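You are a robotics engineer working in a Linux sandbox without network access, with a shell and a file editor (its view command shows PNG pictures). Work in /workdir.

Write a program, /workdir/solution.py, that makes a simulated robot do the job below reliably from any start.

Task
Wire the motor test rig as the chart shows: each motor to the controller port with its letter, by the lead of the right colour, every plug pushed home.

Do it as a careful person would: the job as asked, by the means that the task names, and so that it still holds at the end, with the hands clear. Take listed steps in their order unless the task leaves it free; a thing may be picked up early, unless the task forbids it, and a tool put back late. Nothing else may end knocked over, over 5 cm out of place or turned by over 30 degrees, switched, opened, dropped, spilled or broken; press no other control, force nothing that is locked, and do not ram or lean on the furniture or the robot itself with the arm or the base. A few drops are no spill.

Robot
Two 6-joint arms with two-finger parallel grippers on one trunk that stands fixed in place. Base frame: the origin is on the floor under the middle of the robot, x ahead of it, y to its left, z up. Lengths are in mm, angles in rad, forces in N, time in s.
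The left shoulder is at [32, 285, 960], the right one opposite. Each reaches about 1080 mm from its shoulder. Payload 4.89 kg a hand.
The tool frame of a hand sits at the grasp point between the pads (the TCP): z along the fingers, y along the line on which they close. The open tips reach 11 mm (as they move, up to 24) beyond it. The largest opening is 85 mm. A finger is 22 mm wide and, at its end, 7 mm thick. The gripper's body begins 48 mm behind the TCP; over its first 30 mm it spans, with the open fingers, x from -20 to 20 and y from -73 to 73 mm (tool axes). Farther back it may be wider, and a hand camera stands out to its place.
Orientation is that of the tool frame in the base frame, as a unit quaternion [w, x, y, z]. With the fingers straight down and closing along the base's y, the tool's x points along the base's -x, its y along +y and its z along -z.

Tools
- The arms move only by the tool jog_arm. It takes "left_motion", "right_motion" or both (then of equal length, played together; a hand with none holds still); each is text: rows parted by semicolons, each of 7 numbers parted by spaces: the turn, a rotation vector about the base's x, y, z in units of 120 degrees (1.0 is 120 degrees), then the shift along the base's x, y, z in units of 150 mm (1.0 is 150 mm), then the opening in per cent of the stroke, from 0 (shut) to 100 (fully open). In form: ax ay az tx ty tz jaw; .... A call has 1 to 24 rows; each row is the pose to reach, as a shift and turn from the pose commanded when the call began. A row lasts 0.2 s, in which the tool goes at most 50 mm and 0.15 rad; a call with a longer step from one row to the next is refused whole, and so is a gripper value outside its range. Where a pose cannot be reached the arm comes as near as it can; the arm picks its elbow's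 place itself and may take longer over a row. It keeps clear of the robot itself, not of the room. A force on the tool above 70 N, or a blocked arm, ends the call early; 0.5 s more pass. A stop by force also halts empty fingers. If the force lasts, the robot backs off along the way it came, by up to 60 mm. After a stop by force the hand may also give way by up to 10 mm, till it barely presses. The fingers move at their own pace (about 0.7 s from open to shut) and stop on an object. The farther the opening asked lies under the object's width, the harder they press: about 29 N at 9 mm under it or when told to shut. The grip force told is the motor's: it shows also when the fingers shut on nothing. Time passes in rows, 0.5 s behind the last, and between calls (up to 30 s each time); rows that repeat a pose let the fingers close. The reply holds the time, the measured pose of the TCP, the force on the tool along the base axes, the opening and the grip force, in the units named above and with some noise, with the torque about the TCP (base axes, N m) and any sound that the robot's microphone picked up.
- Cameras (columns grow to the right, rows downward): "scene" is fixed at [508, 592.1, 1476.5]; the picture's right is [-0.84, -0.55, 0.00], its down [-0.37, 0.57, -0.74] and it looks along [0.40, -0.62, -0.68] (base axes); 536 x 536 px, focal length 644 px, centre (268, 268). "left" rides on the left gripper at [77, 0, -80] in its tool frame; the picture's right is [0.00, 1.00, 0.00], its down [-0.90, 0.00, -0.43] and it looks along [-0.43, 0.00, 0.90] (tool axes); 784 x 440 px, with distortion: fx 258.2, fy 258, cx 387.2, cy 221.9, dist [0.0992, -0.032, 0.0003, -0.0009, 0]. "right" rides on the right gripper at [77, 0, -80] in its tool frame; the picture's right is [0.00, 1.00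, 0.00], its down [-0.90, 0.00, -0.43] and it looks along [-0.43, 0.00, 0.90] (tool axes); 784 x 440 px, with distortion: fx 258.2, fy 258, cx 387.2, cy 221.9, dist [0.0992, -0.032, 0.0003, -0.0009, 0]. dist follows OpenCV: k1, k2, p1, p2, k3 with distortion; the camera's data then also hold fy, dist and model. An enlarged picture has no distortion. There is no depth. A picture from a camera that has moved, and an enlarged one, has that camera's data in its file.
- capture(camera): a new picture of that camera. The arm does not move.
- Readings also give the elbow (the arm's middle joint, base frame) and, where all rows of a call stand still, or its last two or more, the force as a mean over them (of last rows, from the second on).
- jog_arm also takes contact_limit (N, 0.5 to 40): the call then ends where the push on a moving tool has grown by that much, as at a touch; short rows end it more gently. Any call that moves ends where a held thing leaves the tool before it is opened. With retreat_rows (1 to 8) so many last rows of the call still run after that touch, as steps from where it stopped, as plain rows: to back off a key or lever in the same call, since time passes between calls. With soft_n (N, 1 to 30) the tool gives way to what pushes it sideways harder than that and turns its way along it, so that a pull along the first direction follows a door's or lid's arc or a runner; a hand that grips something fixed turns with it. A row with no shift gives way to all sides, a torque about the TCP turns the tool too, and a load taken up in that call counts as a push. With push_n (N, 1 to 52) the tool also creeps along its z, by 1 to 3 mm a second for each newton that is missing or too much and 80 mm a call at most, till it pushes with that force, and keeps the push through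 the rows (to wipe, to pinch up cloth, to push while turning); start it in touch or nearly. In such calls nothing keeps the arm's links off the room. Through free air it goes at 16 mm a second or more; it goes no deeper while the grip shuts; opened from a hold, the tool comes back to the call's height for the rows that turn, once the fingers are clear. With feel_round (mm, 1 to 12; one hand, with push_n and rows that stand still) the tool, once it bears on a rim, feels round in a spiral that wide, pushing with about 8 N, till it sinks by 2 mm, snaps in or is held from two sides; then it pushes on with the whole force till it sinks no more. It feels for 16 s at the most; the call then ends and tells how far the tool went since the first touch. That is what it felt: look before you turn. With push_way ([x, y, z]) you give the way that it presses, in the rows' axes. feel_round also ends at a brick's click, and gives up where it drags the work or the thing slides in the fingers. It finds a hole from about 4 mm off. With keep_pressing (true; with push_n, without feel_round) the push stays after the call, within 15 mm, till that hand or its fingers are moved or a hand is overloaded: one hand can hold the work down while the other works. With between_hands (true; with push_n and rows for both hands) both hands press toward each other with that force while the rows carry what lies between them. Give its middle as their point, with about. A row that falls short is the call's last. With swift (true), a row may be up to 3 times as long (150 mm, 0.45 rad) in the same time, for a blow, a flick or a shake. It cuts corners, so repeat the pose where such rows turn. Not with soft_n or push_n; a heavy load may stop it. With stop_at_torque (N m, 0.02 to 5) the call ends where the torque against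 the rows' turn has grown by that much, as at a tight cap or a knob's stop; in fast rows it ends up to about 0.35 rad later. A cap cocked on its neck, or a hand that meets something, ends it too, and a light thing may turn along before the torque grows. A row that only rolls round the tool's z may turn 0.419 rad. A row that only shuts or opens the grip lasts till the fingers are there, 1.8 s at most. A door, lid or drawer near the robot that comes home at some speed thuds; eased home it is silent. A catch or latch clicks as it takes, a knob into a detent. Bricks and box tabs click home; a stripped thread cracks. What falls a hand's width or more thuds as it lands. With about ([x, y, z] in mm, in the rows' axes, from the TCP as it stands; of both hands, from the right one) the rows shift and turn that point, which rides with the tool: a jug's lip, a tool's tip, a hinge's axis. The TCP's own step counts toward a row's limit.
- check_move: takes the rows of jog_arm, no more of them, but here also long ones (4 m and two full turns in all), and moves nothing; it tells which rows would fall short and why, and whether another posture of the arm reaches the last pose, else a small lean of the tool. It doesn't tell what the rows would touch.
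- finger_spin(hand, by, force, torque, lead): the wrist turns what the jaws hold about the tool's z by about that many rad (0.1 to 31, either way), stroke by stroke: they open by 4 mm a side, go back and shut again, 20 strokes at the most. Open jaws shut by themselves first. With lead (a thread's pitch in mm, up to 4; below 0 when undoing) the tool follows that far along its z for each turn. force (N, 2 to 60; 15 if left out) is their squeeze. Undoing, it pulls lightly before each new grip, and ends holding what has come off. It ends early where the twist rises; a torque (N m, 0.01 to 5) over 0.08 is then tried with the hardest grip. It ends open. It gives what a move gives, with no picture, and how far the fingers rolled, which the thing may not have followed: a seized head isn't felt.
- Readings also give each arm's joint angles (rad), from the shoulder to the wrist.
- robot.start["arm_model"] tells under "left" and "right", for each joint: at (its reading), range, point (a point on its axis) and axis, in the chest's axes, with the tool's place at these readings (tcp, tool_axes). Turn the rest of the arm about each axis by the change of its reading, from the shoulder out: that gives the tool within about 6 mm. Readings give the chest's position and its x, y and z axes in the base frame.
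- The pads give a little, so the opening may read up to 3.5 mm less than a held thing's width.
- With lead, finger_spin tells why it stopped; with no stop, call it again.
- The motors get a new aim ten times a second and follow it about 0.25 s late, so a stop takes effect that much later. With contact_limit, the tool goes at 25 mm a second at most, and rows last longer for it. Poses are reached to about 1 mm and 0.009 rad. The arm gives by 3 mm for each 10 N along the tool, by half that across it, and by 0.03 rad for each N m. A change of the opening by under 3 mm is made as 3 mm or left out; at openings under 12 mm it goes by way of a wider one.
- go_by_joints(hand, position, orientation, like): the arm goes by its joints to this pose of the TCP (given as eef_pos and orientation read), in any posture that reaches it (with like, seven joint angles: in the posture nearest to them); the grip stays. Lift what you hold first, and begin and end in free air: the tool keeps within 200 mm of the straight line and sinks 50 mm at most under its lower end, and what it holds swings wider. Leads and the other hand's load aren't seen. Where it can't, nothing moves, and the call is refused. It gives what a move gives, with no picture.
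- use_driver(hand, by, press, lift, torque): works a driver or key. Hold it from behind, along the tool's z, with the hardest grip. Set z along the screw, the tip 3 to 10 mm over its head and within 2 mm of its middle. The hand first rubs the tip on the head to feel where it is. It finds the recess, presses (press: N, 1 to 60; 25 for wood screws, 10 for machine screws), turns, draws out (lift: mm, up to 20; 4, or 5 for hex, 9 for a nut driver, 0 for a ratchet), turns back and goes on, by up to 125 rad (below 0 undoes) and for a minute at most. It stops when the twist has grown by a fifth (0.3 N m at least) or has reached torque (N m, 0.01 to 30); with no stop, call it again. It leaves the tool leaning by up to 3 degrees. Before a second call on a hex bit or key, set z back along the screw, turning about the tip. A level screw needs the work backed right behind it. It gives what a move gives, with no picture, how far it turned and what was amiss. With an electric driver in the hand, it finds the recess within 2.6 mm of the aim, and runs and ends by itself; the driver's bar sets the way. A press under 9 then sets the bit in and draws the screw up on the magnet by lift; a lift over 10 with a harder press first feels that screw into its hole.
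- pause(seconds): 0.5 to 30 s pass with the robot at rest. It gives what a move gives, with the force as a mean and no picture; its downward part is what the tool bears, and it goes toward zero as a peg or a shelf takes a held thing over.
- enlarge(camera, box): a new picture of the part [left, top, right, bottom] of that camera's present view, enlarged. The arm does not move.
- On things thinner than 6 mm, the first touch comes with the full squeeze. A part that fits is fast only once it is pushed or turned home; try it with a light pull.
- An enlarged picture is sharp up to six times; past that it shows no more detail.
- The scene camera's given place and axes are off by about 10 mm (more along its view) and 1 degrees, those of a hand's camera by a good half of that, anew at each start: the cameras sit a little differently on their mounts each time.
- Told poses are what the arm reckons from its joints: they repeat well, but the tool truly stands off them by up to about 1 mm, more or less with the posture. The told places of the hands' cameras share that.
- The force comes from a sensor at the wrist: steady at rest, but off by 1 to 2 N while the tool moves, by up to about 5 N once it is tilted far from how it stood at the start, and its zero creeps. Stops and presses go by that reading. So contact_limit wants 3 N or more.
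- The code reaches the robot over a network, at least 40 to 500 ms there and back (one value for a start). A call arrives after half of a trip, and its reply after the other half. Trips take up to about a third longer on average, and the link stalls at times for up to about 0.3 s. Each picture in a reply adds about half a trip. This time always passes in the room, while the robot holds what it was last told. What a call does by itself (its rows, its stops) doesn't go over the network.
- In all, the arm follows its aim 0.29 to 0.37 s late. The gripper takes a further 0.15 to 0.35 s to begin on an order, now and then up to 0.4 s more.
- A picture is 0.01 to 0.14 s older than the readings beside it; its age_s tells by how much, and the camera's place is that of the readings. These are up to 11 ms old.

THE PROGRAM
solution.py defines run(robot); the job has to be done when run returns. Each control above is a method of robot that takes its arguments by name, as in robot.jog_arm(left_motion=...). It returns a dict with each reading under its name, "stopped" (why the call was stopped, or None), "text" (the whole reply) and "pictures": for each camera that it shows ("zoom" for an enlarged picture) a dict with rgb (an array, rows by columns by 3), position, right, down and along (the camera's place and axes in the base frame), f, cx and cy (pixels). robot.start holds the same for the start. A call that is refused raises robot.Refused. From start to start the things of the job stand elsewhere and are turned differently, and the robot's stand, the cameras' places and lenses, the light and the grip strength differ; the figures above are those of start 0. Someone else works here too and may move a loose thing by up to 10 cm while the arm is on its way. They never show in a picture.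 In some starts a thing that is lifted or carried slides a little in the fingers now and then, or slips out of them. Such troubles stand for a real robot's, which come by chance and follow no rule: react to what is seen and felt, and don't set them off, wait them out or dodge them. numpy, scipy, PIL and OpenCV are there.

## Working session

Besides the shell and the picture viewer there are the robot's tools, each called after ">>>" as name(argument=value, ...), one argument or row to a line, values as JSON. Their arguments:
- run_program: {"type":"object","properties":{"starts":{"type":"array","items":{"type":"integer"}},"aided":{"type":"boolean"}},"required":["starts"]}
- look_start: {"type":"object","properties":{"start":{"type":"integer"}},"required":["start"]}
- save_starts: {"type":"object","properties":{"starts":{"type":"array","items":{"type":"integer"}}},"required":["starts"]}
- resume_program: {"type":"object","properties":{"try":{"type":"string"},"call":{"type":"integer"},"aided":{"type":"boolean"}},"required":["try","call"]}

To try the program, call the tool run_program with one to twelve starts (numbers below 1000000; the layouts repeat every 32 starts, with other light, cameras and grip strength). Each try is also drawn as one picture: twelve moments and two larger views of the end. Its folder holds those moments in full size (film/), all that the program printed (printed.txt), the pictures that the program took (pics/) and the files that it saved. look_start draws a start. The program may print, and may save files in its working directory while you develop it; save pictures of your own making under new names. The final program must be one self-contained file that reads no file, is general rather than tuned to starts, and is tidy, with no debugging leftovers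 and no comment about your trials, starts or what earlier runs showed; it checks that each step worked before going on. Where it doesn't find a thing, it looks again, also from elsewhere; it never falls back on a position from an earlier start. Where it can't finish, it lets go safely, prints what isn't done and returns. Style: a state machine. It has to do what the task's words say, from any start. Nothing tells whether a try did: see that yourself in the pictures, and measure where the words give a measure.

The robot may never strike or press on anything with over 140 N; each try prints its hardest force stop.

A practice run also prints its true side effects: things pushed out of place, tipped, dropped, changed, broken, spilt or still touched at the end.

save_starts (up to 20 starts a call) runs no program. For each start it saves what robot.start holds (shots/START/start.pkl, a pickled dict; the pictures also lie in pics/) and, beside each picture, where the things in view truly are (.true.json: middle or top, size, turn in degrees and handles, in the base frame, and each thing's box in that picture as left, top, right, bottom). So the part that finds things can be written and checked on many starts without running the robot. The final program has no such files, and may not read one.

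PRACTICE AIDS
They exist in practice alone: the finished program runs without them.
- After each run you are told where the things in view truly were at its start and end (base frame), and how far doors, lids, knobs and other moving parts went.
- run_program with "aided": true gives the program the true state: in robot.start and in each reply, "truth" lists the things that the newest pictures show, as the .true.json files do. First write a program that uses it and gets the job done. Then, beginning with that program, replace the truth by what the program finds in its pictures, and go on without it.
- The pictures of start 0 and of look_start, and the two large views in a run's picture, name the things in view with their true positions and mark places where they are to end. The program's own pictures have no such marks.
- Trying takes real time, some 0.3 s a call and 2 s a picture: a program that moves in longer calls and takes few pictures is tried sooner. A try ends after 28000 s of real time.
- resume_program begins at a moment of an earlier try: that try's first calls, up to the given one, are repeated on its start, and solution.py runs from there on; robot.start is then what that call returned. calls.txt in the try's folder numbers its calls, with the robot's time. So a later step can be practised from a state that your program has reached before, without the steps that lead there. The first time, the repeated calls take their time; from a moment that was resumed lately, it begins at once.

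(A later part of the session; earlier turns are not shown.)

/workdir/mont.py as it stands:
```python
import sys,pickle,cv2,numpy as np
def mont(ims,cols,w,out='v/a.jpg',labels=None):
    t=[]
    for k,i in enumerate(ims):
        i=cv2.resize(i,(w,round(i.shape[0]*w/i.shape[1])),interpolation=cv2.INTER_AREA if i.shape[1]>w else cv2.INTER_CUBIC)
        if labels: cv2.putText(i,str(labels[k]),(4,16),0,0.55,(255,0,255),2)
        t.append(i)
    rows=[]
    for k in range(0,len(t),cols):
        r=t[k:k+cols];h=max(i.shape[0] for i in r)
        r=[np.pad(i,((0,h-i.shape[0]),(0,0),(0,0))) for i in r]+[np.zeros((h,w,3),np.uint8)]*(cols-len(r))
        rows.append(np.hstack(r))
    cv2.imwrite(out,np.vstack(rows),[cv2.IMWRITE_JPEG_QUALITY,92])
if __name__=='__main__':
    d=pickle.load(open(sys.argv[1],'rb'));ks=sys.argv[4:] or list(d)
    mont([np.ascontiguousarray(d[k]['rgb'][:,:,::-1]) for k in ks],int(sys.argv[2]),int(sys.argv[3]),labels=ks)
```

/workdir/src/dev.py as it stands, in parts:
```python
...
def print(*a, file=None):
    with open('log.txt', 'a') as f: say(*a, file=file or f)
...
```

>>> run_program(
  starts=[13,2,20,5],
)

```text
start 13: the program ran to its end; ended at 651 s after 289 calls; force stops 0; side effects: mr white lead out is still touched; mr white lead is still touched; picture: runs/024_start13/film.png
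truly, at the start (base frame, mm): red lead middle [933.0, 142.0, 752.0]; red plug middle [1026.0, 148.0, 755.0], turned -6.0 degrees; red plug middle [1022.0, 114.0, 755.0], turned 8.0 degrees; green lead middle [932.0, 48.0, 752.0]; green plug middle [1021.0, 78.0, 755.0], turned 1.0 degrees; green plug middle [1026.0, 44.0, 755.0], turned 14.0 degrees; blue lead middle [798.0, -48.0, 752.0]; blue plug middle [890.0, -35.0, 755.0], turned -6.0 degrees; blue plug middle [889.0, -69.0, 755.0], turned 4.0 degrees; yellow lead middle [943.0, -106.0, 753.0]; yellow plug middle [1024.0, -61.0, 755.0], turned -162.0 degrees; yellow plug middle [1034.0, -93.0, 755.0], turned 167.0 degrees; white lead middle [848.0, -126.0, 752.0]; white plug middle [942.0, -122.0, 755.0], turned -11.0 degrees; white plug middle [937.0, -155.0, 755.0], turned 1.0 degrees; motor test rig middle [878.0, 337.0, 783.0], turned -86.0 degrees
truly, at the end (base frame, mm): red lead middle [838.0, 351.0, 881.0]; red plug middle [902.0, 339.0, 822.0], turned 94.0 degrees; red plug middle [837.0, 407.0, 798.0], turned 94.0 degrees; green lead middle [846.0, 286.0, 880.0]; green plug middle [910.0, 226.0, 822.0], turned 92.0 degrees; green plug middle [840.0, 370.0, 798.0], turned 93.0 degrees; blue lead middle [798.0, -48.0, 752.0]; blue plug middle [890.0, -35.0, 755.0], turned -10.0 degrees; blue plug middle [889.0, -68.0, 755.0], turned 147.0 degrees; yellow lead middle [856.0, 267.0, 892.0]; yellow plug middle [844.0, 299.0, 798.0], turned -85.0 degrees; yellow plug middle [907.0, 282.0, 822.0], turned -86.0 degrees; white lead middle [820.0, 42.0, 1102.0]; white plug middle [888.0, 11.0, 1181.0], turned 59.0 degrees; white plug middle [832.0, 35.0, 951.0], turned 71.0 degrees; usb stick middle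 [1100.0, 130.0, 803.0], turned -90.0 degrees
SETBACK white the plug is not where it was seen
todo ['white', 'blue'] real 1258

start 2: the program ran to its end; ended at 537 s after 295 calls; force stops 0; side effects: mr white lead out is still touched; mr white lead is still touched; picture: runs/024_start2/film.png
truly, at the start (base frame, mm): red lead middle [747.0, 29.0, 752.0]; red plug middle [832.0, 65.0, 755.0], turned 14.0 degrees; red plug middle [840.0, 32.0, 755.0], turned 27.0 degrees; green lead middle [609.0, -76.0, 752.0]; green plug middle [691.0, -30.0, 755.0], turned 8.0 degrees; green plug middle [702.0, -62.0, 755.0], turned -16.0 degrees; blue lead middle [782.0, -42.0, 752.0]; blue plug middle [874.0, -27.0, 755.0], turned -5.0 degrees; blue plug middle [873.0, -61.0, 755.0], turned -26.0 degrees; yellow lead middle [841.0, -80.0, 752.0]; yellow plug middle [937.0, -77.0, 755.0], turned -26.0 degrees; yellow plug middle [920.0, -107.0, 755.0], turned -84.0 degrees; white lead middle [712.0, -229.0, 752.0]; white plug middle [804.0, -212.0, 755.0], turned -7.0 degrees; white plug middle [804.0, -246.0, 755.0], turned 6.0 degrees; motor test rig middle [706.0, 215.0, 783.0], turned -91.0 degrees
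truly, at the end (base frame, mm): red lead middle [672.0, 226.0, 879.0]; red plug middle [731.0, 214.0, 822.0], turned 89.0 degrees; red plug middle [672.0, 287.0, 798.0], turned 89.0 degrees; green lead middle [673.0, 148.0, 840.0]; green plug middle [728.0, 100.0, 822.0], turned 87.0 degrees; green plug middle [671.0, 251.0, 798.0], turned 90.0 degrees; blue lead middle [782.0, -43.0, 752.0]; blue plug middle [874.0, -27.0, 755.0], turned -3.0 degrees; blue plug middle [873.0, -61.0, 755.0], turned 21.0 degrees; yellow lead middle [669.0, 122.0, 848.0]; yellow plug middle [730.0, 157.0, 822.0], turned 89.0 degrees; yellow plug middle [670.0, 179.0, 798.0], turned -93.0 degrees; white lead middle [648.0, -32.0, 1104.0]; white plug middle [716.0, -63.0, 1182.0], turned 59.0 degrees; white plug middle [661.0, -39.0, 953.0], turned 72.0 degrees; usb stick middle [950.0, 30.0, 803.0], turned -90.0 degrees
SETBACK white the plug is not where it was seen
todo ['white', 'blue'] real 1187

start 20: the program ran to its end; ended at 213 s after 115 calls; force stops 0; side effects: none; picture: runs/024_start20/film.png
truly, at the start (base frame, mm): red lead middle [784.0, 70.0, 752.0]; red plug middle [872.0, 39.0, 755.0], turned -32.0 degrees; red plug middle [855.0, 10.0, 755.0], turned -15.0 degrees; green lead middle [888.0, -19.0, 754.0]; green plug middle [941.0, 60.0, 755.0], turned 116.0 degrees; green plug middle [977.0, 19.0, 755.0], turned 128.0 degrees; blue lead middle [889.0, -60.0, 754.0]; blue plug middle [981.0, -59.0, 755.0], turned 172.0 degrees; blue plug middle [979.0, -76.0, 755.0], turned 25.0 degrees; yellow lead middle [987.0, -132.0, 752.0]; yellow plug middle [1073.0, -168.0, 755.0], turned -41.0 degrees; yellow plug middle [1055.0,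 -196.0, 755.0], turned -14.0 degrees; white lead middle [913.0, -238.0, 752.0]; white plug middle [1003.0, -210.0, 755.0], turned 0.0 degrees; white plug middle [1006.0, -244.0, 755.0], turned 13.0 degrees; motor test rig middle [870.0, 262.0, 783.0], turned -80.0 degrees
truly, at the end (base frame, mm): red lead middle [784.0, 70.0, 752.0]; red plug middle [872.0, 39.0, 755.0], turned -32.0 degrees; red plug middle [855.0, 10.0, 755.0], turned -15.0 degrees; green lead middle [872.0, 340.0, 818.0]; green plug middle [870.0, 349.0, 769.0], turned 66.0 degrees; green plug middle [925.0, 229.0, 811.0], turned 25.0 degrees; blue lead middle [891.0, 305.0, 868.0]; blue plug middle [875.0, 378.0, 822.0], turned 100.0 degrees; blue plug middle [835.0, 256.0, 798.0], turned -79.0 degrees; yellow lead middle [987.0, -132.0, 752.0]; yellow plug middle [1073.0, -168.0, 755.0], turned -41.0 degrees; yellow plug middle [1055.0, -196.0, 755.0], turned -14.0 degrees; white lead middle [913.0, -238.0, 752.0]; white plug middle [1003.0, -210.0, 755.0], turned 0.0 degrees; white plug middle [1006.0, -244.0, 755.0], turned 13.0 degrees; motor test rig middle [870.0, 262.0, 783.0], turned -80.0 degrees
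SETBACK blue could not find the green lead
todo ['green', 'yellow', 'red', 'white'] real 489

start 5: the program ran to its end; ended at 333 s after 190 calls; force stops 0; side effects: none; picture: runs/024_start5/film.png
truly, at the start (base frame, mm): red lead middle [909.0, 151.0, 752.0]; red plug middle [1001.0, 140.0, 755.0], turned 120.0 degrees; red plug middle [991.0, 108.0, 755.0], turned -16.0 degrees; green lead middle [937.0, 18.0, 752.0]; green plug middle [1030.0, 27.0, 755.0], turned -11.0 degrees; green plug middle [1027.0, -7.0, 755.0], turned 2.0 degrees; blue lead middle [944.0, -100.0, 752.0]; blue plug middle [1035.0, -82.0, 755.0], turned 0.0 degrees; blue plug middle [1035.0, -116.0, 755.0], turned 4.0 degrees; yellow lead middle [820.0, -209.0, 752.0]; yellow plug middle [899.0, -159.0, 755.0], turned 21.0 degrees; yellow plug middle [911.0, -191.0, 755.0], turned 24.0 degrees; white lead middle [905.0, -249.0, 752.0]; white plug middle [992.0, -217.0, 755.0], turned -5.0 degrees; white plug middle [998.0, -250.0, 755.0], turned 15.0 degrees; motor test rig middle [854.0, 232.0, 784.0], turned -98.0 degrees
truly, at the end (base frame, mm): red lead middle [909.0, 151.0, 752.0]; red plug middle [1001.0, 140.0, 755.0], turned 124.0 degrees; red plug middle [991.0, 107.0, 755.0], turned -25.0 degrees; green lead middle [814.0, 191.0, 883.0]; green plug middle [862.0, 117.0, 824.0], turned 81.0 degrees; green plug middle [822.0, 273.0, 799.0], turned 82.0 degrees; blue lead middle [944.0, -100.0, 752.0]; blue plug middle [1035.0, -82.0, 755.0], turned 0.0 degrees; blue plug middle [1035.0, -116.0, 755.0], turned 4.0 degrees; yellow lead middle [816.0, 177.0, 895.0]; yellow plug middle [813.0, 202.0, 799.0], turned -98.0 degrees; yellow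 plug middle [870.0, 174.0, 823.0], turned -97.0 degrees; white lead middle [905.0, -249.0, 752.0]; white plug middle [992.0, -217.0, 755.0], turned -5.0 degrees; white plug middle [998.0, -250.0, 755.0], turned 15.0 degrees; motor test rig middle [853.0, 233.0, 784.0], turned -97.0 degrees
truly, parts that move: laptop lid turns from 0 (shut) to 115 (open) degrees: -0 at the start, -0 to -0 on the way, -0 at the end
SETBACK yellow could not find the red lead
todo ['red', 'white', 'blue'] real 656
```

```bash
cd /workdir && cat > lg.py <<'EOF'
import sys,re,glob
for run in sys.argv[2:]:
  for d in sorted(glob.glob(f'/workdir/runs/{run}')):
    print('==',d.split('/')[-1])
    for l in open(d+'/log.txt'):
        if re.match(sys.argv[1],l):
            l=re.sub(r'(\d\.\d\d)\d+',r'\1',l.rstrip());l=re.sub(r' +',' ',l).replace("the left tool went since the first touch: ","").replace("'stopped in row 3 (left hand): it sank and bears again, or is held from two sides; the comm'","sank")
            print(l[:170])
EOF
python3 lg.py 'A |B |B2|gap|pushed|backed True|rig|-- (pick|pinch)' '024_start13' '024_start2' | sed 's/nose=\[[^]]*\]//' | cut -c1-120
```

```text
== 024_start13
-- pick_cord green call 23 pic 11 t 52.3
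gap 2.6 [-1.4 -0.9 1.8]
A p=[ 10.6 35.61 -197.34] tilt=9.8  wide_az=-99.7
gap 14.7
-- pinch_second green call 45 pic 16 t 101.5
B p=[ -58.69 20.3 -237.01] tilt=9.7  wide_az=0.0 149.99
gap 15.4
rig [-0.07 -0.41 0. ] 0.0 [9]
pushed [0.5 0.54 0.43] [-2.1 1. 4.2] ['[-0.4, 1.2, -6.1]', 'heard: snap', sank]
B2 p=[787.81 107.29 852.5 ] tilt=2.9  wide_az=-13.0 [-0.2 0.19 -0.19] [ 1.21 2.8 -3.01]
gap 9.9
rig [-0.32 0.27 0. ] -0.00 [0 1 2 3 4 5 8]
pushed [ 0.28 0.24 -0.27] [-2.3 -0.7 4.5] ['[0.7, 0.3, -5.9]', 'heard: snap', sank]
-- pick_cord yellow call 100 pic 32 t 230.2
gap 2.9 [ 0.3 -1.1 0.1]
A p=[ 13.31 31.11 -215.64] tilt=5.1  wide_az=-104.5
gap 15.4
-- pinch_second yellow call 123 pic 37 t 280.5
B p=[ -60.77 18.93 -240.46] tilt=3.7  wide_az=-15.1 150.00
gap 15.4
rig [ 0.28 -0.14 0. ] -0.03 [3 4 8]
pushed [0.48 0.79 0.32] [-2. -0.5 5.4] ['[-0.5, 1.8, -6.1]', 'heard: snap', sank]
B2 p=[783.5 163.85 853.1 ] tilt=9.3  wide_az=-12.0 [-0.7 0.79 0.09] [ 1.31 1.85 -2.08]
gap 9.9
rig [-0.7 -0.22 0. ] 0.13 [2 3 4 5 7]
pushed [-0.14 0.49 0.99] [-3.2 0.1 3.3] ['[-1.3, 0.0, -5.9]', 'heard: snap', sank]
-- pick_cord red call 177 pic 53 t 403.2
gap 2.6 [-2.6 -0.7 5.4]
A p=[ 10.31 29.79 -200.47] tilt=10.3  wide_az=-102.1
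gap 14.7
-- pinch_second red call 200 pic 58 t 453.8
B p=[ -59.07 12.39 -234.39] tilt=4.4  wide_az=-20.3 150.00
gap 14.7
rig [0.87 0.13 0. ] -0.05 [2 4 7]
pushed [ 0.25 1.03 -0.12] [-2.8 -0.2 4.2] ['[-0.5, 0.5, -6.3]', 'heard: snap', sank]
B2 p=[779.88 220.37 852.69] tilt=9.2  wide_az=-11.1 [-0.62 0.31 -0.22] [ 1.27 1.48 -1.09]
gap 9.9
rig [-0.69 0.05 0. ] -0.14 [0 2 5]
pushed [-0.07 0.34 0.32] [-2.7 -0.4 3.8] ['[-1.6, 0.0, -6.6]', 'heard: snap', sank]
-- pick_cord white call 254 pic 74 t 573.6
gap 2.9 [ 0.3 -0.1 0.4]
A p=[ 13.86 35.76 -226.97] tilt=11.9  wide_az=-105.6
gap 14.7
-- pinch_second white call 277 pic 79 t 623.2
B p=[ -59.12 25.06 -231.81] tilt=1.3  wide_az=-17.2 149.99
== 024_start2
-- pick_cord green call 25 pic 12 t 42.9
gap 2.7 [ 0.4 0. -0.6]
A p=[ 12.14 29.77 -214.72] tilt=11.5  wide_az=-103.0
gap 15.3
-- pinch_second green call 48 pic 17 t 83.0
B p=[ -63.01 25.74 -232.47] tilt=2.4  wide_az=-0.4 150.00
gap 15.0
rig [-0.94 -0.17 0. ] 0.0 [9]
pushed [ 1.04 -1.24 -3.77] [-1.2 -0.1 3.4] ['[1.1, 0.3, -8.7]', 'heard: snap', sank]
B2 p=[593.29 -6.1 853.28] tilt=3.0  wide_az=-10.6 [ 0.06 -0.13 0.05] [ 1.91 2.31 -0.35]
gap 10.5
rig [0.58 0.14 0. ] -0.01 [0 1 2 3 4 5 6 8]
pushed [ 2.42 -0.4 -4.32] [-1. -1.3 3.2] ['[-1.4, -0.5, -11.1]', 'heard: snap', sank]
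-- pick_cord yellow call 103 pic 33 t 184.0
gap 3.1 [0.4 0.2 0.5]
A p=[ -0.3 -21.46 -202.51] tilt=33.4  wide_az=-103.5
gap 15.3
-- pinch_second yellow call 128 pic 39 t 228.5
B p=[ -51.6 -15.99 -280.1 ] tilt=15.7  wide_az=-69.9 149.99
gap 15.0
rig [-0.46 -0.37 0. ] 0.22 [3 4 8]
pushed [ 0.97 0.53 -2.63] [-2.4 -1.6 2.6] ['[1.0, 1.0, -9.1]', 'heard: snap', sank]
B2 p=[594.82 49.04 853.86] tilt=12.0  wide_az=-12.0 [-0.35 -1.24 0.33] [-1.54 2.23 -1.96]
gap 9.9
rig [-0.74 -0.13 0. ] 0.02 [0 2 3 4 5 7]
pushed [ 4.17 -0.63 -4.41] [-1.6 -1.9 3.2] ['[1.0, -0.6, -11.0]', 'heard: snap', sank]
-- pick_cord red call 181 pic 55 t 329.5
gap 3.1 [ 0.4 0.4 -0.4]
A p=[ 10.29 19. -216.65] tilt=11.4  wide_az=-102.1
gap 15.3
-- pinch_second red call 204 pic 60 t 370.1
B p=[ -68.02 17.57 -228.78] tilt=4.7  wide_az=32.9 150.0
gap 15.0
rig [ 1.91 -1.01 0. ] 0.22 [2 7]
pushed [ 1.11 -0.44 -3.67] [-3.1 -2.6 3.6] ['[0.8, 0.5, -9.0]', 'heard: snap', sank]
B2 p=[598.52 106.99 853.94] tilt=10.3  wide_az=-10.7 [-0.08 0.74 1.19] [ 0.14 2.33 -0.84]
gap 9.9
rig [0.16 0.4 0. ] -0.11 [0 2 5]
pushed [ 1.35 -0.02 -1.33] [ 3.1 0.5 -0.8] ['[-0.6, -1.1, -6.8]', 'heard: snap', sank]
-- pick_cord white call 260 pic 76 t 475.0
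gap 2.7 [ 0.2 -0.3 -0.4]
A p=[ 13.29 36.03 -223.75] tilt=12.1  wide_az=-105.9
gap 15.0
-- pinch_second white call 283 pic 81 t 515.4
B p=[ -59.45 24.75 -230.61] tilt=2.2  wide_az=-16.9 150.00
```

```bash
cd /workdir && python3 - <<'EOF'
import glob,cv2,os
from mont import mont
fs=[f for s in (13,2,5,20) for f in sorted(glob.glob(f'runs/024_start{s}/peek*'))]
fs=[f for f in fs if 'fail' not in f or 'start20' in f]
ims=[cv2.imread(f) for f in fs];h=ims[0].shape[0]
mont([i[int(.33*h):,int(.05*h):int(.72*h)] for i in ims],5,380,labels=[f[9:-4].replace('/peek','') for f in fs])
EOF
```

```text
(no output)
```

```bash
cd /workdir && ls && wc -l src/*.py && cat src/a_core.py
```

```text
__pycache__
ba.py
base.py
k0.py
k1.py
k2.py
k3.py
k4.py
k5.py
lg.py
lib.py
mk.py
mk.sh
mock.py
mont.py
old_h_job_P.txt
ov.py
p6.pkl
pics
pk.py
pv.py
rod.py
rod2.py
rod3.py
runs
shots
solution.py
src
start0
t1.py
t2.py
t3.py
t4.py
t5.py
t6.py
t7.py
t8.py
t9.py
tr.py
v
x6.pkl
  408 src/a_core.py
  142 src/b_rig.py
  114 src/c_chart.py
  114 src/d_leads.py
  102 src/dev.py
  111 src/e_room.py
  216 src/f_plug.py
  389 src/h_job.py
    9 src/main.py
   32 src/probe1.py
   32 src/probe2.py
    5 src/probe3.py
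   34 src/probe4.py
   15 src/probe5.py
   15 src/probe6.py
 1738 total
"""Wire the motor test rig as its chart shows.

The left hand reads the rig and the chart. Then, lead by lead: the right hand
lifts the lead off the bench, the left hand takes the plug that hangs from it,
the right hand takes the cord just above the other plug, the left hand pushes
its plug into the controller, takes the other one over and pushes it into the
motor. Lengths are in mm and angles in rad, in the robot's base frame.
"""
import collections
import functools
import itertools
import math

import cv2
import numpy as np
from scipy import ndimage
from scipy.optimize import least_squares, linear_sum_assignment
from scipy.spatial.transform import Rotation

X, Y, Z = np.eye(3)
DEG = math.pi / 180
HANDS = ("left", "right")


class Setback(Exception):
    """A step did not work; the state machine decides what comes next."""


# ---------------------------------------------------------------- geometry

def unit(v):
    v = np.asarray(v, float)
    return v / (np.linalg.norm(v) + 1e-12)


def norm(v):
    return float(np.linalg.norm(v))


def cross(a, b):
    return np.array([a[1] * b[2] - a[2] * b[1], a[2] * b[0] - a[0] * b[2], a[0] * b[1] - a[1] * b[0]])


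def heading(angle):
    return np.array([math.cos(angle), math.sin(angle), 0.0])


def azimuth(v):
    return math.atan2(v[1], v[0])


def wrap(angle, period=2 * math.pi):
    return (angle + period / 2) % period - period / 2


def turn(rotvec):
    return cv2.Rodrigues(np.asarray(rotvec, float).reshape(3, 1))[0]


def turn_between(a, b):
    """Rotation vector that carries the axes a onto the axes b."""
    return Rotation.from_matrix(b @ a.T).as_rotvec()


def axes(z, x):
    """Right-handed axes with this z, and their x as near to the given one as can be."""
    z = unit(z)
    x = unit(x - z * (z @ x))
    return np.column_stack([x, cross(z, x), z])


def leaning(toward, lean):
    """Tool axes: fingers down, swung toward an azimuth by lean, the camera trailing."""
    return turn(Z * toward) @ turn(-Y * lean) @ np.diag([-1.0, 1.0, -1.0])


class Pose:
    def __init__(self, p, R):
        self.p, self.R = np.asarray(p, float), np.asarray(R, float)

    def __matmul__(self, other):
        return Pose(self.p + self.R @ other.p, self.R @ other.R)

    def inverse(self):
        return Pose(-self.R.T @ self.p, self.R.T)

    def to_world(self, points):
        return np.asarray(points, float) @ self.R.T + self.p

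    def to_local(self, points):
        return (np.asarray(points, float) - self.p) @ self.R

    def shifted(self, v):
        return Pose(self.p + v, self.R)

    def backed(self, distance):
        return self.shifted(-distance * self.R[:, 2])

    def turned(self, rotvec, about):
        Q = turn(rotvec)
        return Pose(about + Q @ (self.p - about), Q @ self.R)

    def toward(self, other, share):
        return Pose(self.p + share * (other.p - self.p), turn(share * turn_between(self.R, other.R)) @ self.R)


# ---------------------------------------------------------------- the arms

SHOULDER = np.array([60.0, -420.0, 960.0])  # of the right arm; the left one is its mirror image
UPPER_ARM, FOREARM, ARM_OFFSET, WRIST, TOOL = 425.0, 392.0, 134.0, 100.0, 242.0
JOINT_LOW = np.array([-2.9, -1.6, 0.25, -1.05, 0.25, -2.98])
JOINT_HIGH = np.array([2.9, 1.9, 2.75, 4.65, 2.5, 2.98])
MIRROR = {"left": np.diag([1.0, -1.0, 1.0]), "right": np.eye(3)}
STROKE = 85.0
TIP = 23.7  # how far nearly shut fingers reach beyond the TCP
FINGER_BALLS = 20  # so many of hand_balls() belong to the fingers
CAMERA = Pose([77.0, 0.0, -80.0], axes([-0.43, 0, 0.90], Y))


def joints_for(hand, pose):
    """Joint angles for a tool pose in the arm's usual posture, or None if out of range."""
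    M = MIRROR[hand]
    R = M @ pose.R @ M
    w = M @ pose.p - TOOL * R[:, 2] - SHOULDER
    if math.hypot(w[0], w[1]) <= ARM_OFFSET:
        return None
    pan = azimuth(w) - math.asin(ARM_OFFSET / math.hypot(w[0], w[1]))
    ahead, aside = heading(pan), heading(pan + math.pi / 2)
    u = unit(cross(R[:, 2], aside))
    x, z = (w - WRIST * u) @ ahead, (w - WRIST * u)[2]
    bend = (x * x + z * z - UPPER_ARM ** 2 - FOREARM ** 2) / (2 * UPPER_ARM * FOREARM)
    if abs(bend) > 1:
        return None
    elbow = math.acos(bend)
    lift = math.atan2(x, z) - math.atan2(FOREARM * math.sin(elbow), UPPER_ARM + FOREARM * bend)
    pitch = wrap(lift + elbow - math.atan2(-u[2], u @ ahead) - 1.8) + 1.8
    q = np.array([pan, lift, elbow, pitch, math.acos(np.clip(R[:, 2] @ aside, -1, 1)),
                  math.atan2(u @ R[:, 1], -u @ R[:, 0])])
    return q if np.all(q > JOINT_LOW) and np.all(q < JOINT_HIGH) else None


def ease(hand, pose):
    """How far the joints stay from their limits at a tool pose; below zero if it is out of reach."""
    q = joints_for(hand, pose)
    return -1.0 if q is None else float(min((q - JOINT_LOW).min(), (JOINT_HIGH - q).min()))


def arm_at(hand, q):
    """The tool pose, and the elbow and the three wrist joints, at these joint angles."""
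    ahead, aside = heading(q[0]), heading(q[0] + math.pi / 2)
    elbow = SHOULDER + 7 * aside + UPPER_ARM * (math.sin(q[1]) * ahead + math.cos(q[1]) * Z)
    first = elbow + FOREARM * (math.sin(q[1] + q[2]) * ahead + math.cos(q[1] + q[2]) * Z)
    second = first + (ARM_OFFSET - 7) * aside
    u = math.cos(q[1] + q[2] - q[3]) * ahead - math.sin(q[1] + q[2] - q[3]) * Z
    along = math.cos(q[4]) * aside + math.sin(q[4]) * cross(aside, u)
    third = second + WRIST * u
    M = MIRROR[hand]
    R = axes(along, -u) @ turn(Z * q[5])
    return Pose(M @ (third + TOOL * along), M @ R @ M), np.array([elbow, first, second, third]) @ M


@functools.lru_cache(maxsize=64)
def hand_balls(gap):
    """Balls (x, y, z, radius; tool frame) that cover the gripper and its camera."""
    y, tip = gap / 2, TIP - 12.7 * (gap / STROKE) ** 2.5
    finger = [(x, y + 3.5, tip - d, 5) for x in (-6, 6) for d in (5, 13, 21)]
    finger += [(0, y + 10, tip - 30, 13), (0, y + 15, tip - 48, 17), (0, 0.75 * y + 24, -45, 21), (0, 42, -66, 25)]
    body = [(0, 0, -68, 27), (-40, 0, -96, 26), (82, 0, -92, 21), (55, 0, -108, 10)]
    body += [(0, 0, z, 42) for z in (-118, -160, -200)]
    return np.array(finger + [(x, -s, z, r) for x, s, z, r in finger] + body, float)


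def placed(pose, balls):
    return np.column_stack([pose.to_world(balls[:, :3]), balls[:, 3]])


def arm_balls(hand, pose, gap, q=None):
    """Balls (x, y, z, radius; base frame) that cover hand, wrist and forearm, or None if out of reach."""
    q = joints_for(hand, pose) if q is None else q
    if q is None:
        return None
    elbow, first, second, third = arm_at(hand, q)[1]
    links = [first + s * (elbow - first) for s in (0, 0.2, 0.4, 0.6)]
    links += [(first + second) / 2, second, (second + third) / 2, third, third + 0.2 * (third - pose.p)]
    return np.vstack([placed(pose, hand_balls(gap)), np.column_stack([links, np.full(len(links), 55.0)])])


def room_between(a, b):
    return float((np.linalg.norm(a[:, None, :3] - b[:, :3], axis=2) - a[:, 3:] - b[:, 3]).min())


def room_to_box(balls, frame, half):
    return float((np.linalg.norm(np.maximum(np.abs(frame.to_local(balls[:, :3])) - half, 0), axis=1)
                  - balls[:, 3]).min())


def route(hand, start, goal, q_start):
    """The way between two tool poses as a function of 0..1: straight if the joints allow it."""
    q_goal = joints_for(hand, goal)
    if q_goal is None:
        raise Setback(f"a pose is out of the {hand} arm's reach")
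    steps = [q_start] + [joints_for(hand, start.toward(goal, s)) for s in np.linspace(0, 1, 17)[1:]]
    short = norm(goal.p - start.p) < 40 and norm(turn_between(start.R, goal.R)) < 0.2
    if short or all(q is not None for q in steps) and np.abs(np.diff(steps, axis=0)).max() < 0.5:
        return lambda s: start.toward(goal, s)

    def by_joints(s):
        pose = arm_at(hand, q_start + s * (q_goal - q_start))[0]
        straight = Pose(start.p + s * (goal.p - start.p), pose.R)
        return straight if on_line else pose

    swept = [Pose(start.p + s * (goal.p - start.p), arm_at(hand, q_start + s * (q_goal - q_start))[0].R)
             for s in np.linspace(0, 1, 25)[1:]]
    steps = [q_start] + [joints_for(hand, pose) for pose in swept]
    on_line = all(q is not None for q in steps) and np.abs(np.diff(steps, axis=0)).max() < 0.5
    return by_joints


# ---------------------------------------------------------------- pictures

RING = np.array([heading(a) for a in np.arange(12) * math.pi / 6])
WHITE = 200.0  # pictures are balanced so that lit white plastic reads this


class View:
    """An undistorted picture, with the pose of the camera that took it."""

    def __init__(self, picture, offset, mount, white):
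        self.rgb = (picture["rgb"] * (WHITE / white)).astype(np.float32)
        self.told = Pose(picture["position"] - offset, axes(picture["along"], np.asarray(picture["right"])))
        self.f = float(picture["f"])
        self.centre = np.array([picture["cx"], picture["cy"]]) - 0.5
        self.pose = self.told @ mount
        self.clear = np.ones(self.rgb.shape[:2], np.float32)

    def project(self, points):
        v = self.pose.to_local(points)
        return v[..., :2] / np.maximum(v[..., 2:], 1.0) * self.f + self.centre

    def rays(self, pixels):
        flat = (np.asarray(pixels, float) - self.centre) / self.f
        return np.concatenate([flat, np.ones(flat.shape[:-1] + (1,))], -1) @ self.pose.R.T

    def on_level(self, pixels, z):
        rays = self.rays(pixels)
        return self.pose.p + rays * (z - self.pose.p[2]) / np.minimum(rays[..., 2:], -1e-3)

    def hide(self, balls):
        """Rule out the parts of the picture that these balls cover."""
        for *centre, radius in balls:
            v = self.pose.to_local(centre)
            if v[2] > radius + 5:
                rim = centre + (radius + 2.5) * RING @ axes(centre - self.pose.p, self.pose.R[:, 0]).T
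                cv2.fillConvexPoly(self.clear, np.clip(self.project(rim), -9999, 9999).astype(np.int32), 0)

    def shows(self, points):
        uv = self.project(points)
        return np.all((uv >= 1) & (uv <= np.array(self.clear.shape[::-1]) - 2), -1) & (sample(self.clear, uv) > 0.5)

    def scale(self, point):
        """Pixels per mm at a point."""
        return self.f / max(self.pose.to_local(point)[2], 1.0)

    def sample(self, points, image=None):
        return sample(self.rgb if image is None else image, self.project(points))


def sample(image, pixels):
    """Bilinear look-up at any array of pixel positions."""
    flat = np.asarray(pixels, np.float32).reshape(-1, 2)
    padded = np.pad(flat, ((0, -len(flat) % 512), (0, 0))).reshape(-1, 512, 2)
    out = cv2.remap(image, padded, None, cv2.INTER_LINEAR, borderMode=cv2.BORDER_REPLICATE)
    return out.reshape((-1,) + image.shape[2:])[:len(flat)].reshape(np.shape(pixels)[:-1] + image.shape[2:])


def sheet(centre, right, down, width, height, step):
    """A grid of points on a flat rectangle, as rows by columns."""
    u, v = np.meshgrid(np.arange(-width / 2, width / 2, step), np.arange(-height / 2, height / 2, step))
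    return centre + u[..., None] * right + v[..., None] * down


def blur(image, sigma):
    return cv2.GaussianBlur(image, (0, 0), sigma)


def disc(radius):
    size = 2 * max(1, int(round(radius))) + 1
    return cv2.getStructuringElement(cv2.MORPH_ELLIPSE, (size, size))


# ---------------------------------------------------------------- the robot

class Hands:
    """Moves the arms to absolute poses and takes pictures with the hand cameras."""

    def __init__(self, robot):
        self.robot = robot
        self.reply = robot.start
        self.lens = {h: robot.start["pictures"][h] for h in HANDS}
        self.mount = {h: Pose(np.zeros(3), np.eye(3)) for h in HANDS}
        self.white = {h: np.full(3, WHITE) for h in HANDS}
        self.offsets = {h: [self.lens[h]["position"] - (self.measured(h) @ CAMERA).p] for h in HANDS}
        self.aim = {h: self.measured(h) for h in HANDS}
        self.opening = {h: min(STROKE, self.gap(h)) for h in HANDS}

    def measured(self, hand):
        w, x, y, z = self.reply[hand + "_orientation"]
        return Pose(self.reply[hand + "_eef_pos"], Rotation.from_quat([x, y, z, w]).as_matrix())

    def gap(self, hand):
        return self.reply[hand + "_finger_gap"]

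    def force(self, hand):
        return np.array(self.reply[hand + "_ft_force"])

    def joints(self, hand):
        return np.array(self.reply[hand + "_joint angles"])[[0, 1, 3, 4, 5, 6]]

    def play(self, paths, **options):
        """One jog_arm call through lists of poses. Returns why it stopped early, or None."""
        for hand, path in paths.items():
            aim = self.aim[hand]
            rows = [[*turn_between(aim.R, pose.R) / (120 * DEG), *(pose.p - aim.p) / 150,
                     100 * self.opening[hand] / STROKE] for pose in path]
            options[hand + "_motion"] = "; ".join(" ".join(f"{v:.5f}" for v in row) for row in rows)
        try:
            self.reply = self.robot.jog_arm(**options)
        except self.robot.Refused as refusal:
            raise Setback(f"a move was refused: {refusal}")
        for hand, path in paths.items():
            crept = self.reply["stopped"] or "push_n" in options
            self.aim[hand] = self.measured(hand) if crept else path[-1]
        return self.reply["stopped"]

    def go(self, left=None, right=None, speed=220.0, rest=0):
        """Glide one or both hands to their goals; a way that is blocked is a setback."""
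        goals = {h: g for h, g in zip(HANDS, (left, right)) if g is not None}
        ways = {h: route(h, self.aim[h], g, self.joints(h)) for h, g in goals.items()}
        shares = np.linspace(0, 1, 25)
        cost = np.zeros(24)
        for way in ways.values():
            poses = [way(s) for s in shares]
            cost = np.maximum(cost, [max(norm(b.p - a.p) / (0.2 * speed), norm(turn_between(a.R, b.R)) / 0.13)
                                     for a, b in zip(poses, poses[1:])])
        total = np.r_[0, np.cumsum(cost + 1e-6)]
        ramp = [0.5] if total[-1] > 1.5 else []
        pace = np.cumsum(ramp + [1.0] * max(1, math.ceil(total[-1] - len(ramp))) + ramp)
        rows = list(np.interp(pace / pace[-1] * total[-1], total, shares)) + [1.0] * rest
        for part in np.array_split(rows, math.ceil(len(rows) / 24)):
            stopped = self.play({h: [way(s) for s in part] for h, way in ways.items()})
            if stopped:
                raise Setback(f"a move ended early: {stopped}")
        for hand, goal in goals.items():
            if norm(self.measured(hand).p - goal.p) > 6:
                raise Setback(f"the {hand} arm did not get where it should")

    def move(self, hand, goal, **options):
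        self.go(**{hand: goal}, **options)

    def feel(self, hand, goal, limit=4.0):
        """Creep straight toward a goal. Returns whether something was touched on the way."""
        start = self.aim[hand]
        rows = min(24, max(1, math.ceil(norm(goal.p - start.p) / 5)))
        return bool(self.play({hand: [start.toward(goal, (i + 1) / rows) for i in range(rows)]},
                              contact_limit=limit))

    def settle(self, hand, goal):
        """Go to a pose close by and take out what the arm is off by."""
        self.move(hand, goal, speed=60.0, rest=2)
        now = self.measured(hand)
        if norm(now.p - goal.p) > 0.35:
            self.move(hand, self.aim[hand].shifted(goal.p - now.p), rest=2)

    def jaws(self, hand, opening):
        self.opening[hand] = opening
        self.play({hand: [self.aim[hand]] * 3})
        return self.gap(hand)

    def wait(self, seconds=0.5):
        self.reply = self.robot.pause(seconds=seconds)

    def camera(self, hand):
        return self.measured(hand) @ CAMERA @ self.mount[hand]

    def look(self, hand, target, width):
        """An enlarged picture round a point, about width mm wide there."""
        lens = self.lens[hand]
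        rows, columns = lens["rgb"].shape[:2]
        v = self.camera(hand).to_local(target)
        flat = v[:2] / max(v[2], 1.0)
        r2 = min(flat @ flat, 2.0)
        middle = flat * (1 + lens["dist"][0] * r2 + lens["dist"][1] * r2 * r2) * lens["f"] + [lens["cx"], lens["cy"]]
        half = np.clip(width / 2 * lens["f"] / max(v[2], 1.0), columns / 12, columns / 2) * np.array([1, rows / columns])
        middle = np.clip(middle, half, np.array([columns, rows]) - half)
        box = [int(round(c)) for c in (*(middle - half), *(middle + half))]
        picture = self.robot.enlarge(camera=hand, box=box)["pictures"]["zoom"]
        # The told places of camera and tool differ by a steady bit; pictures are put in the tool's reckoning.
        self.offsets[hand].append(picture["position"] - (self.measured(hand) @ CAMERA).p)
        view = View(picture, np.median(self.offsets[hand], axis=0), self.mount[hand], self.white[hand])
        view.hide(placed(self.measured(hand), hand_balls(self.gap(hand))[:FINGER_BALLS]))
        return view


def viewpoint(target, toward, lean, distance, above=0.0):
    """A tool pose whose camera sees the target at this distance, that much above its picture's middle."""
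    R = leaning(toward, lean)
    sight = R @ CAMERA.R @ turn(X * above) @ Z
    return Pose(target - distance * sight - R @ CAMERA.p, R)
```

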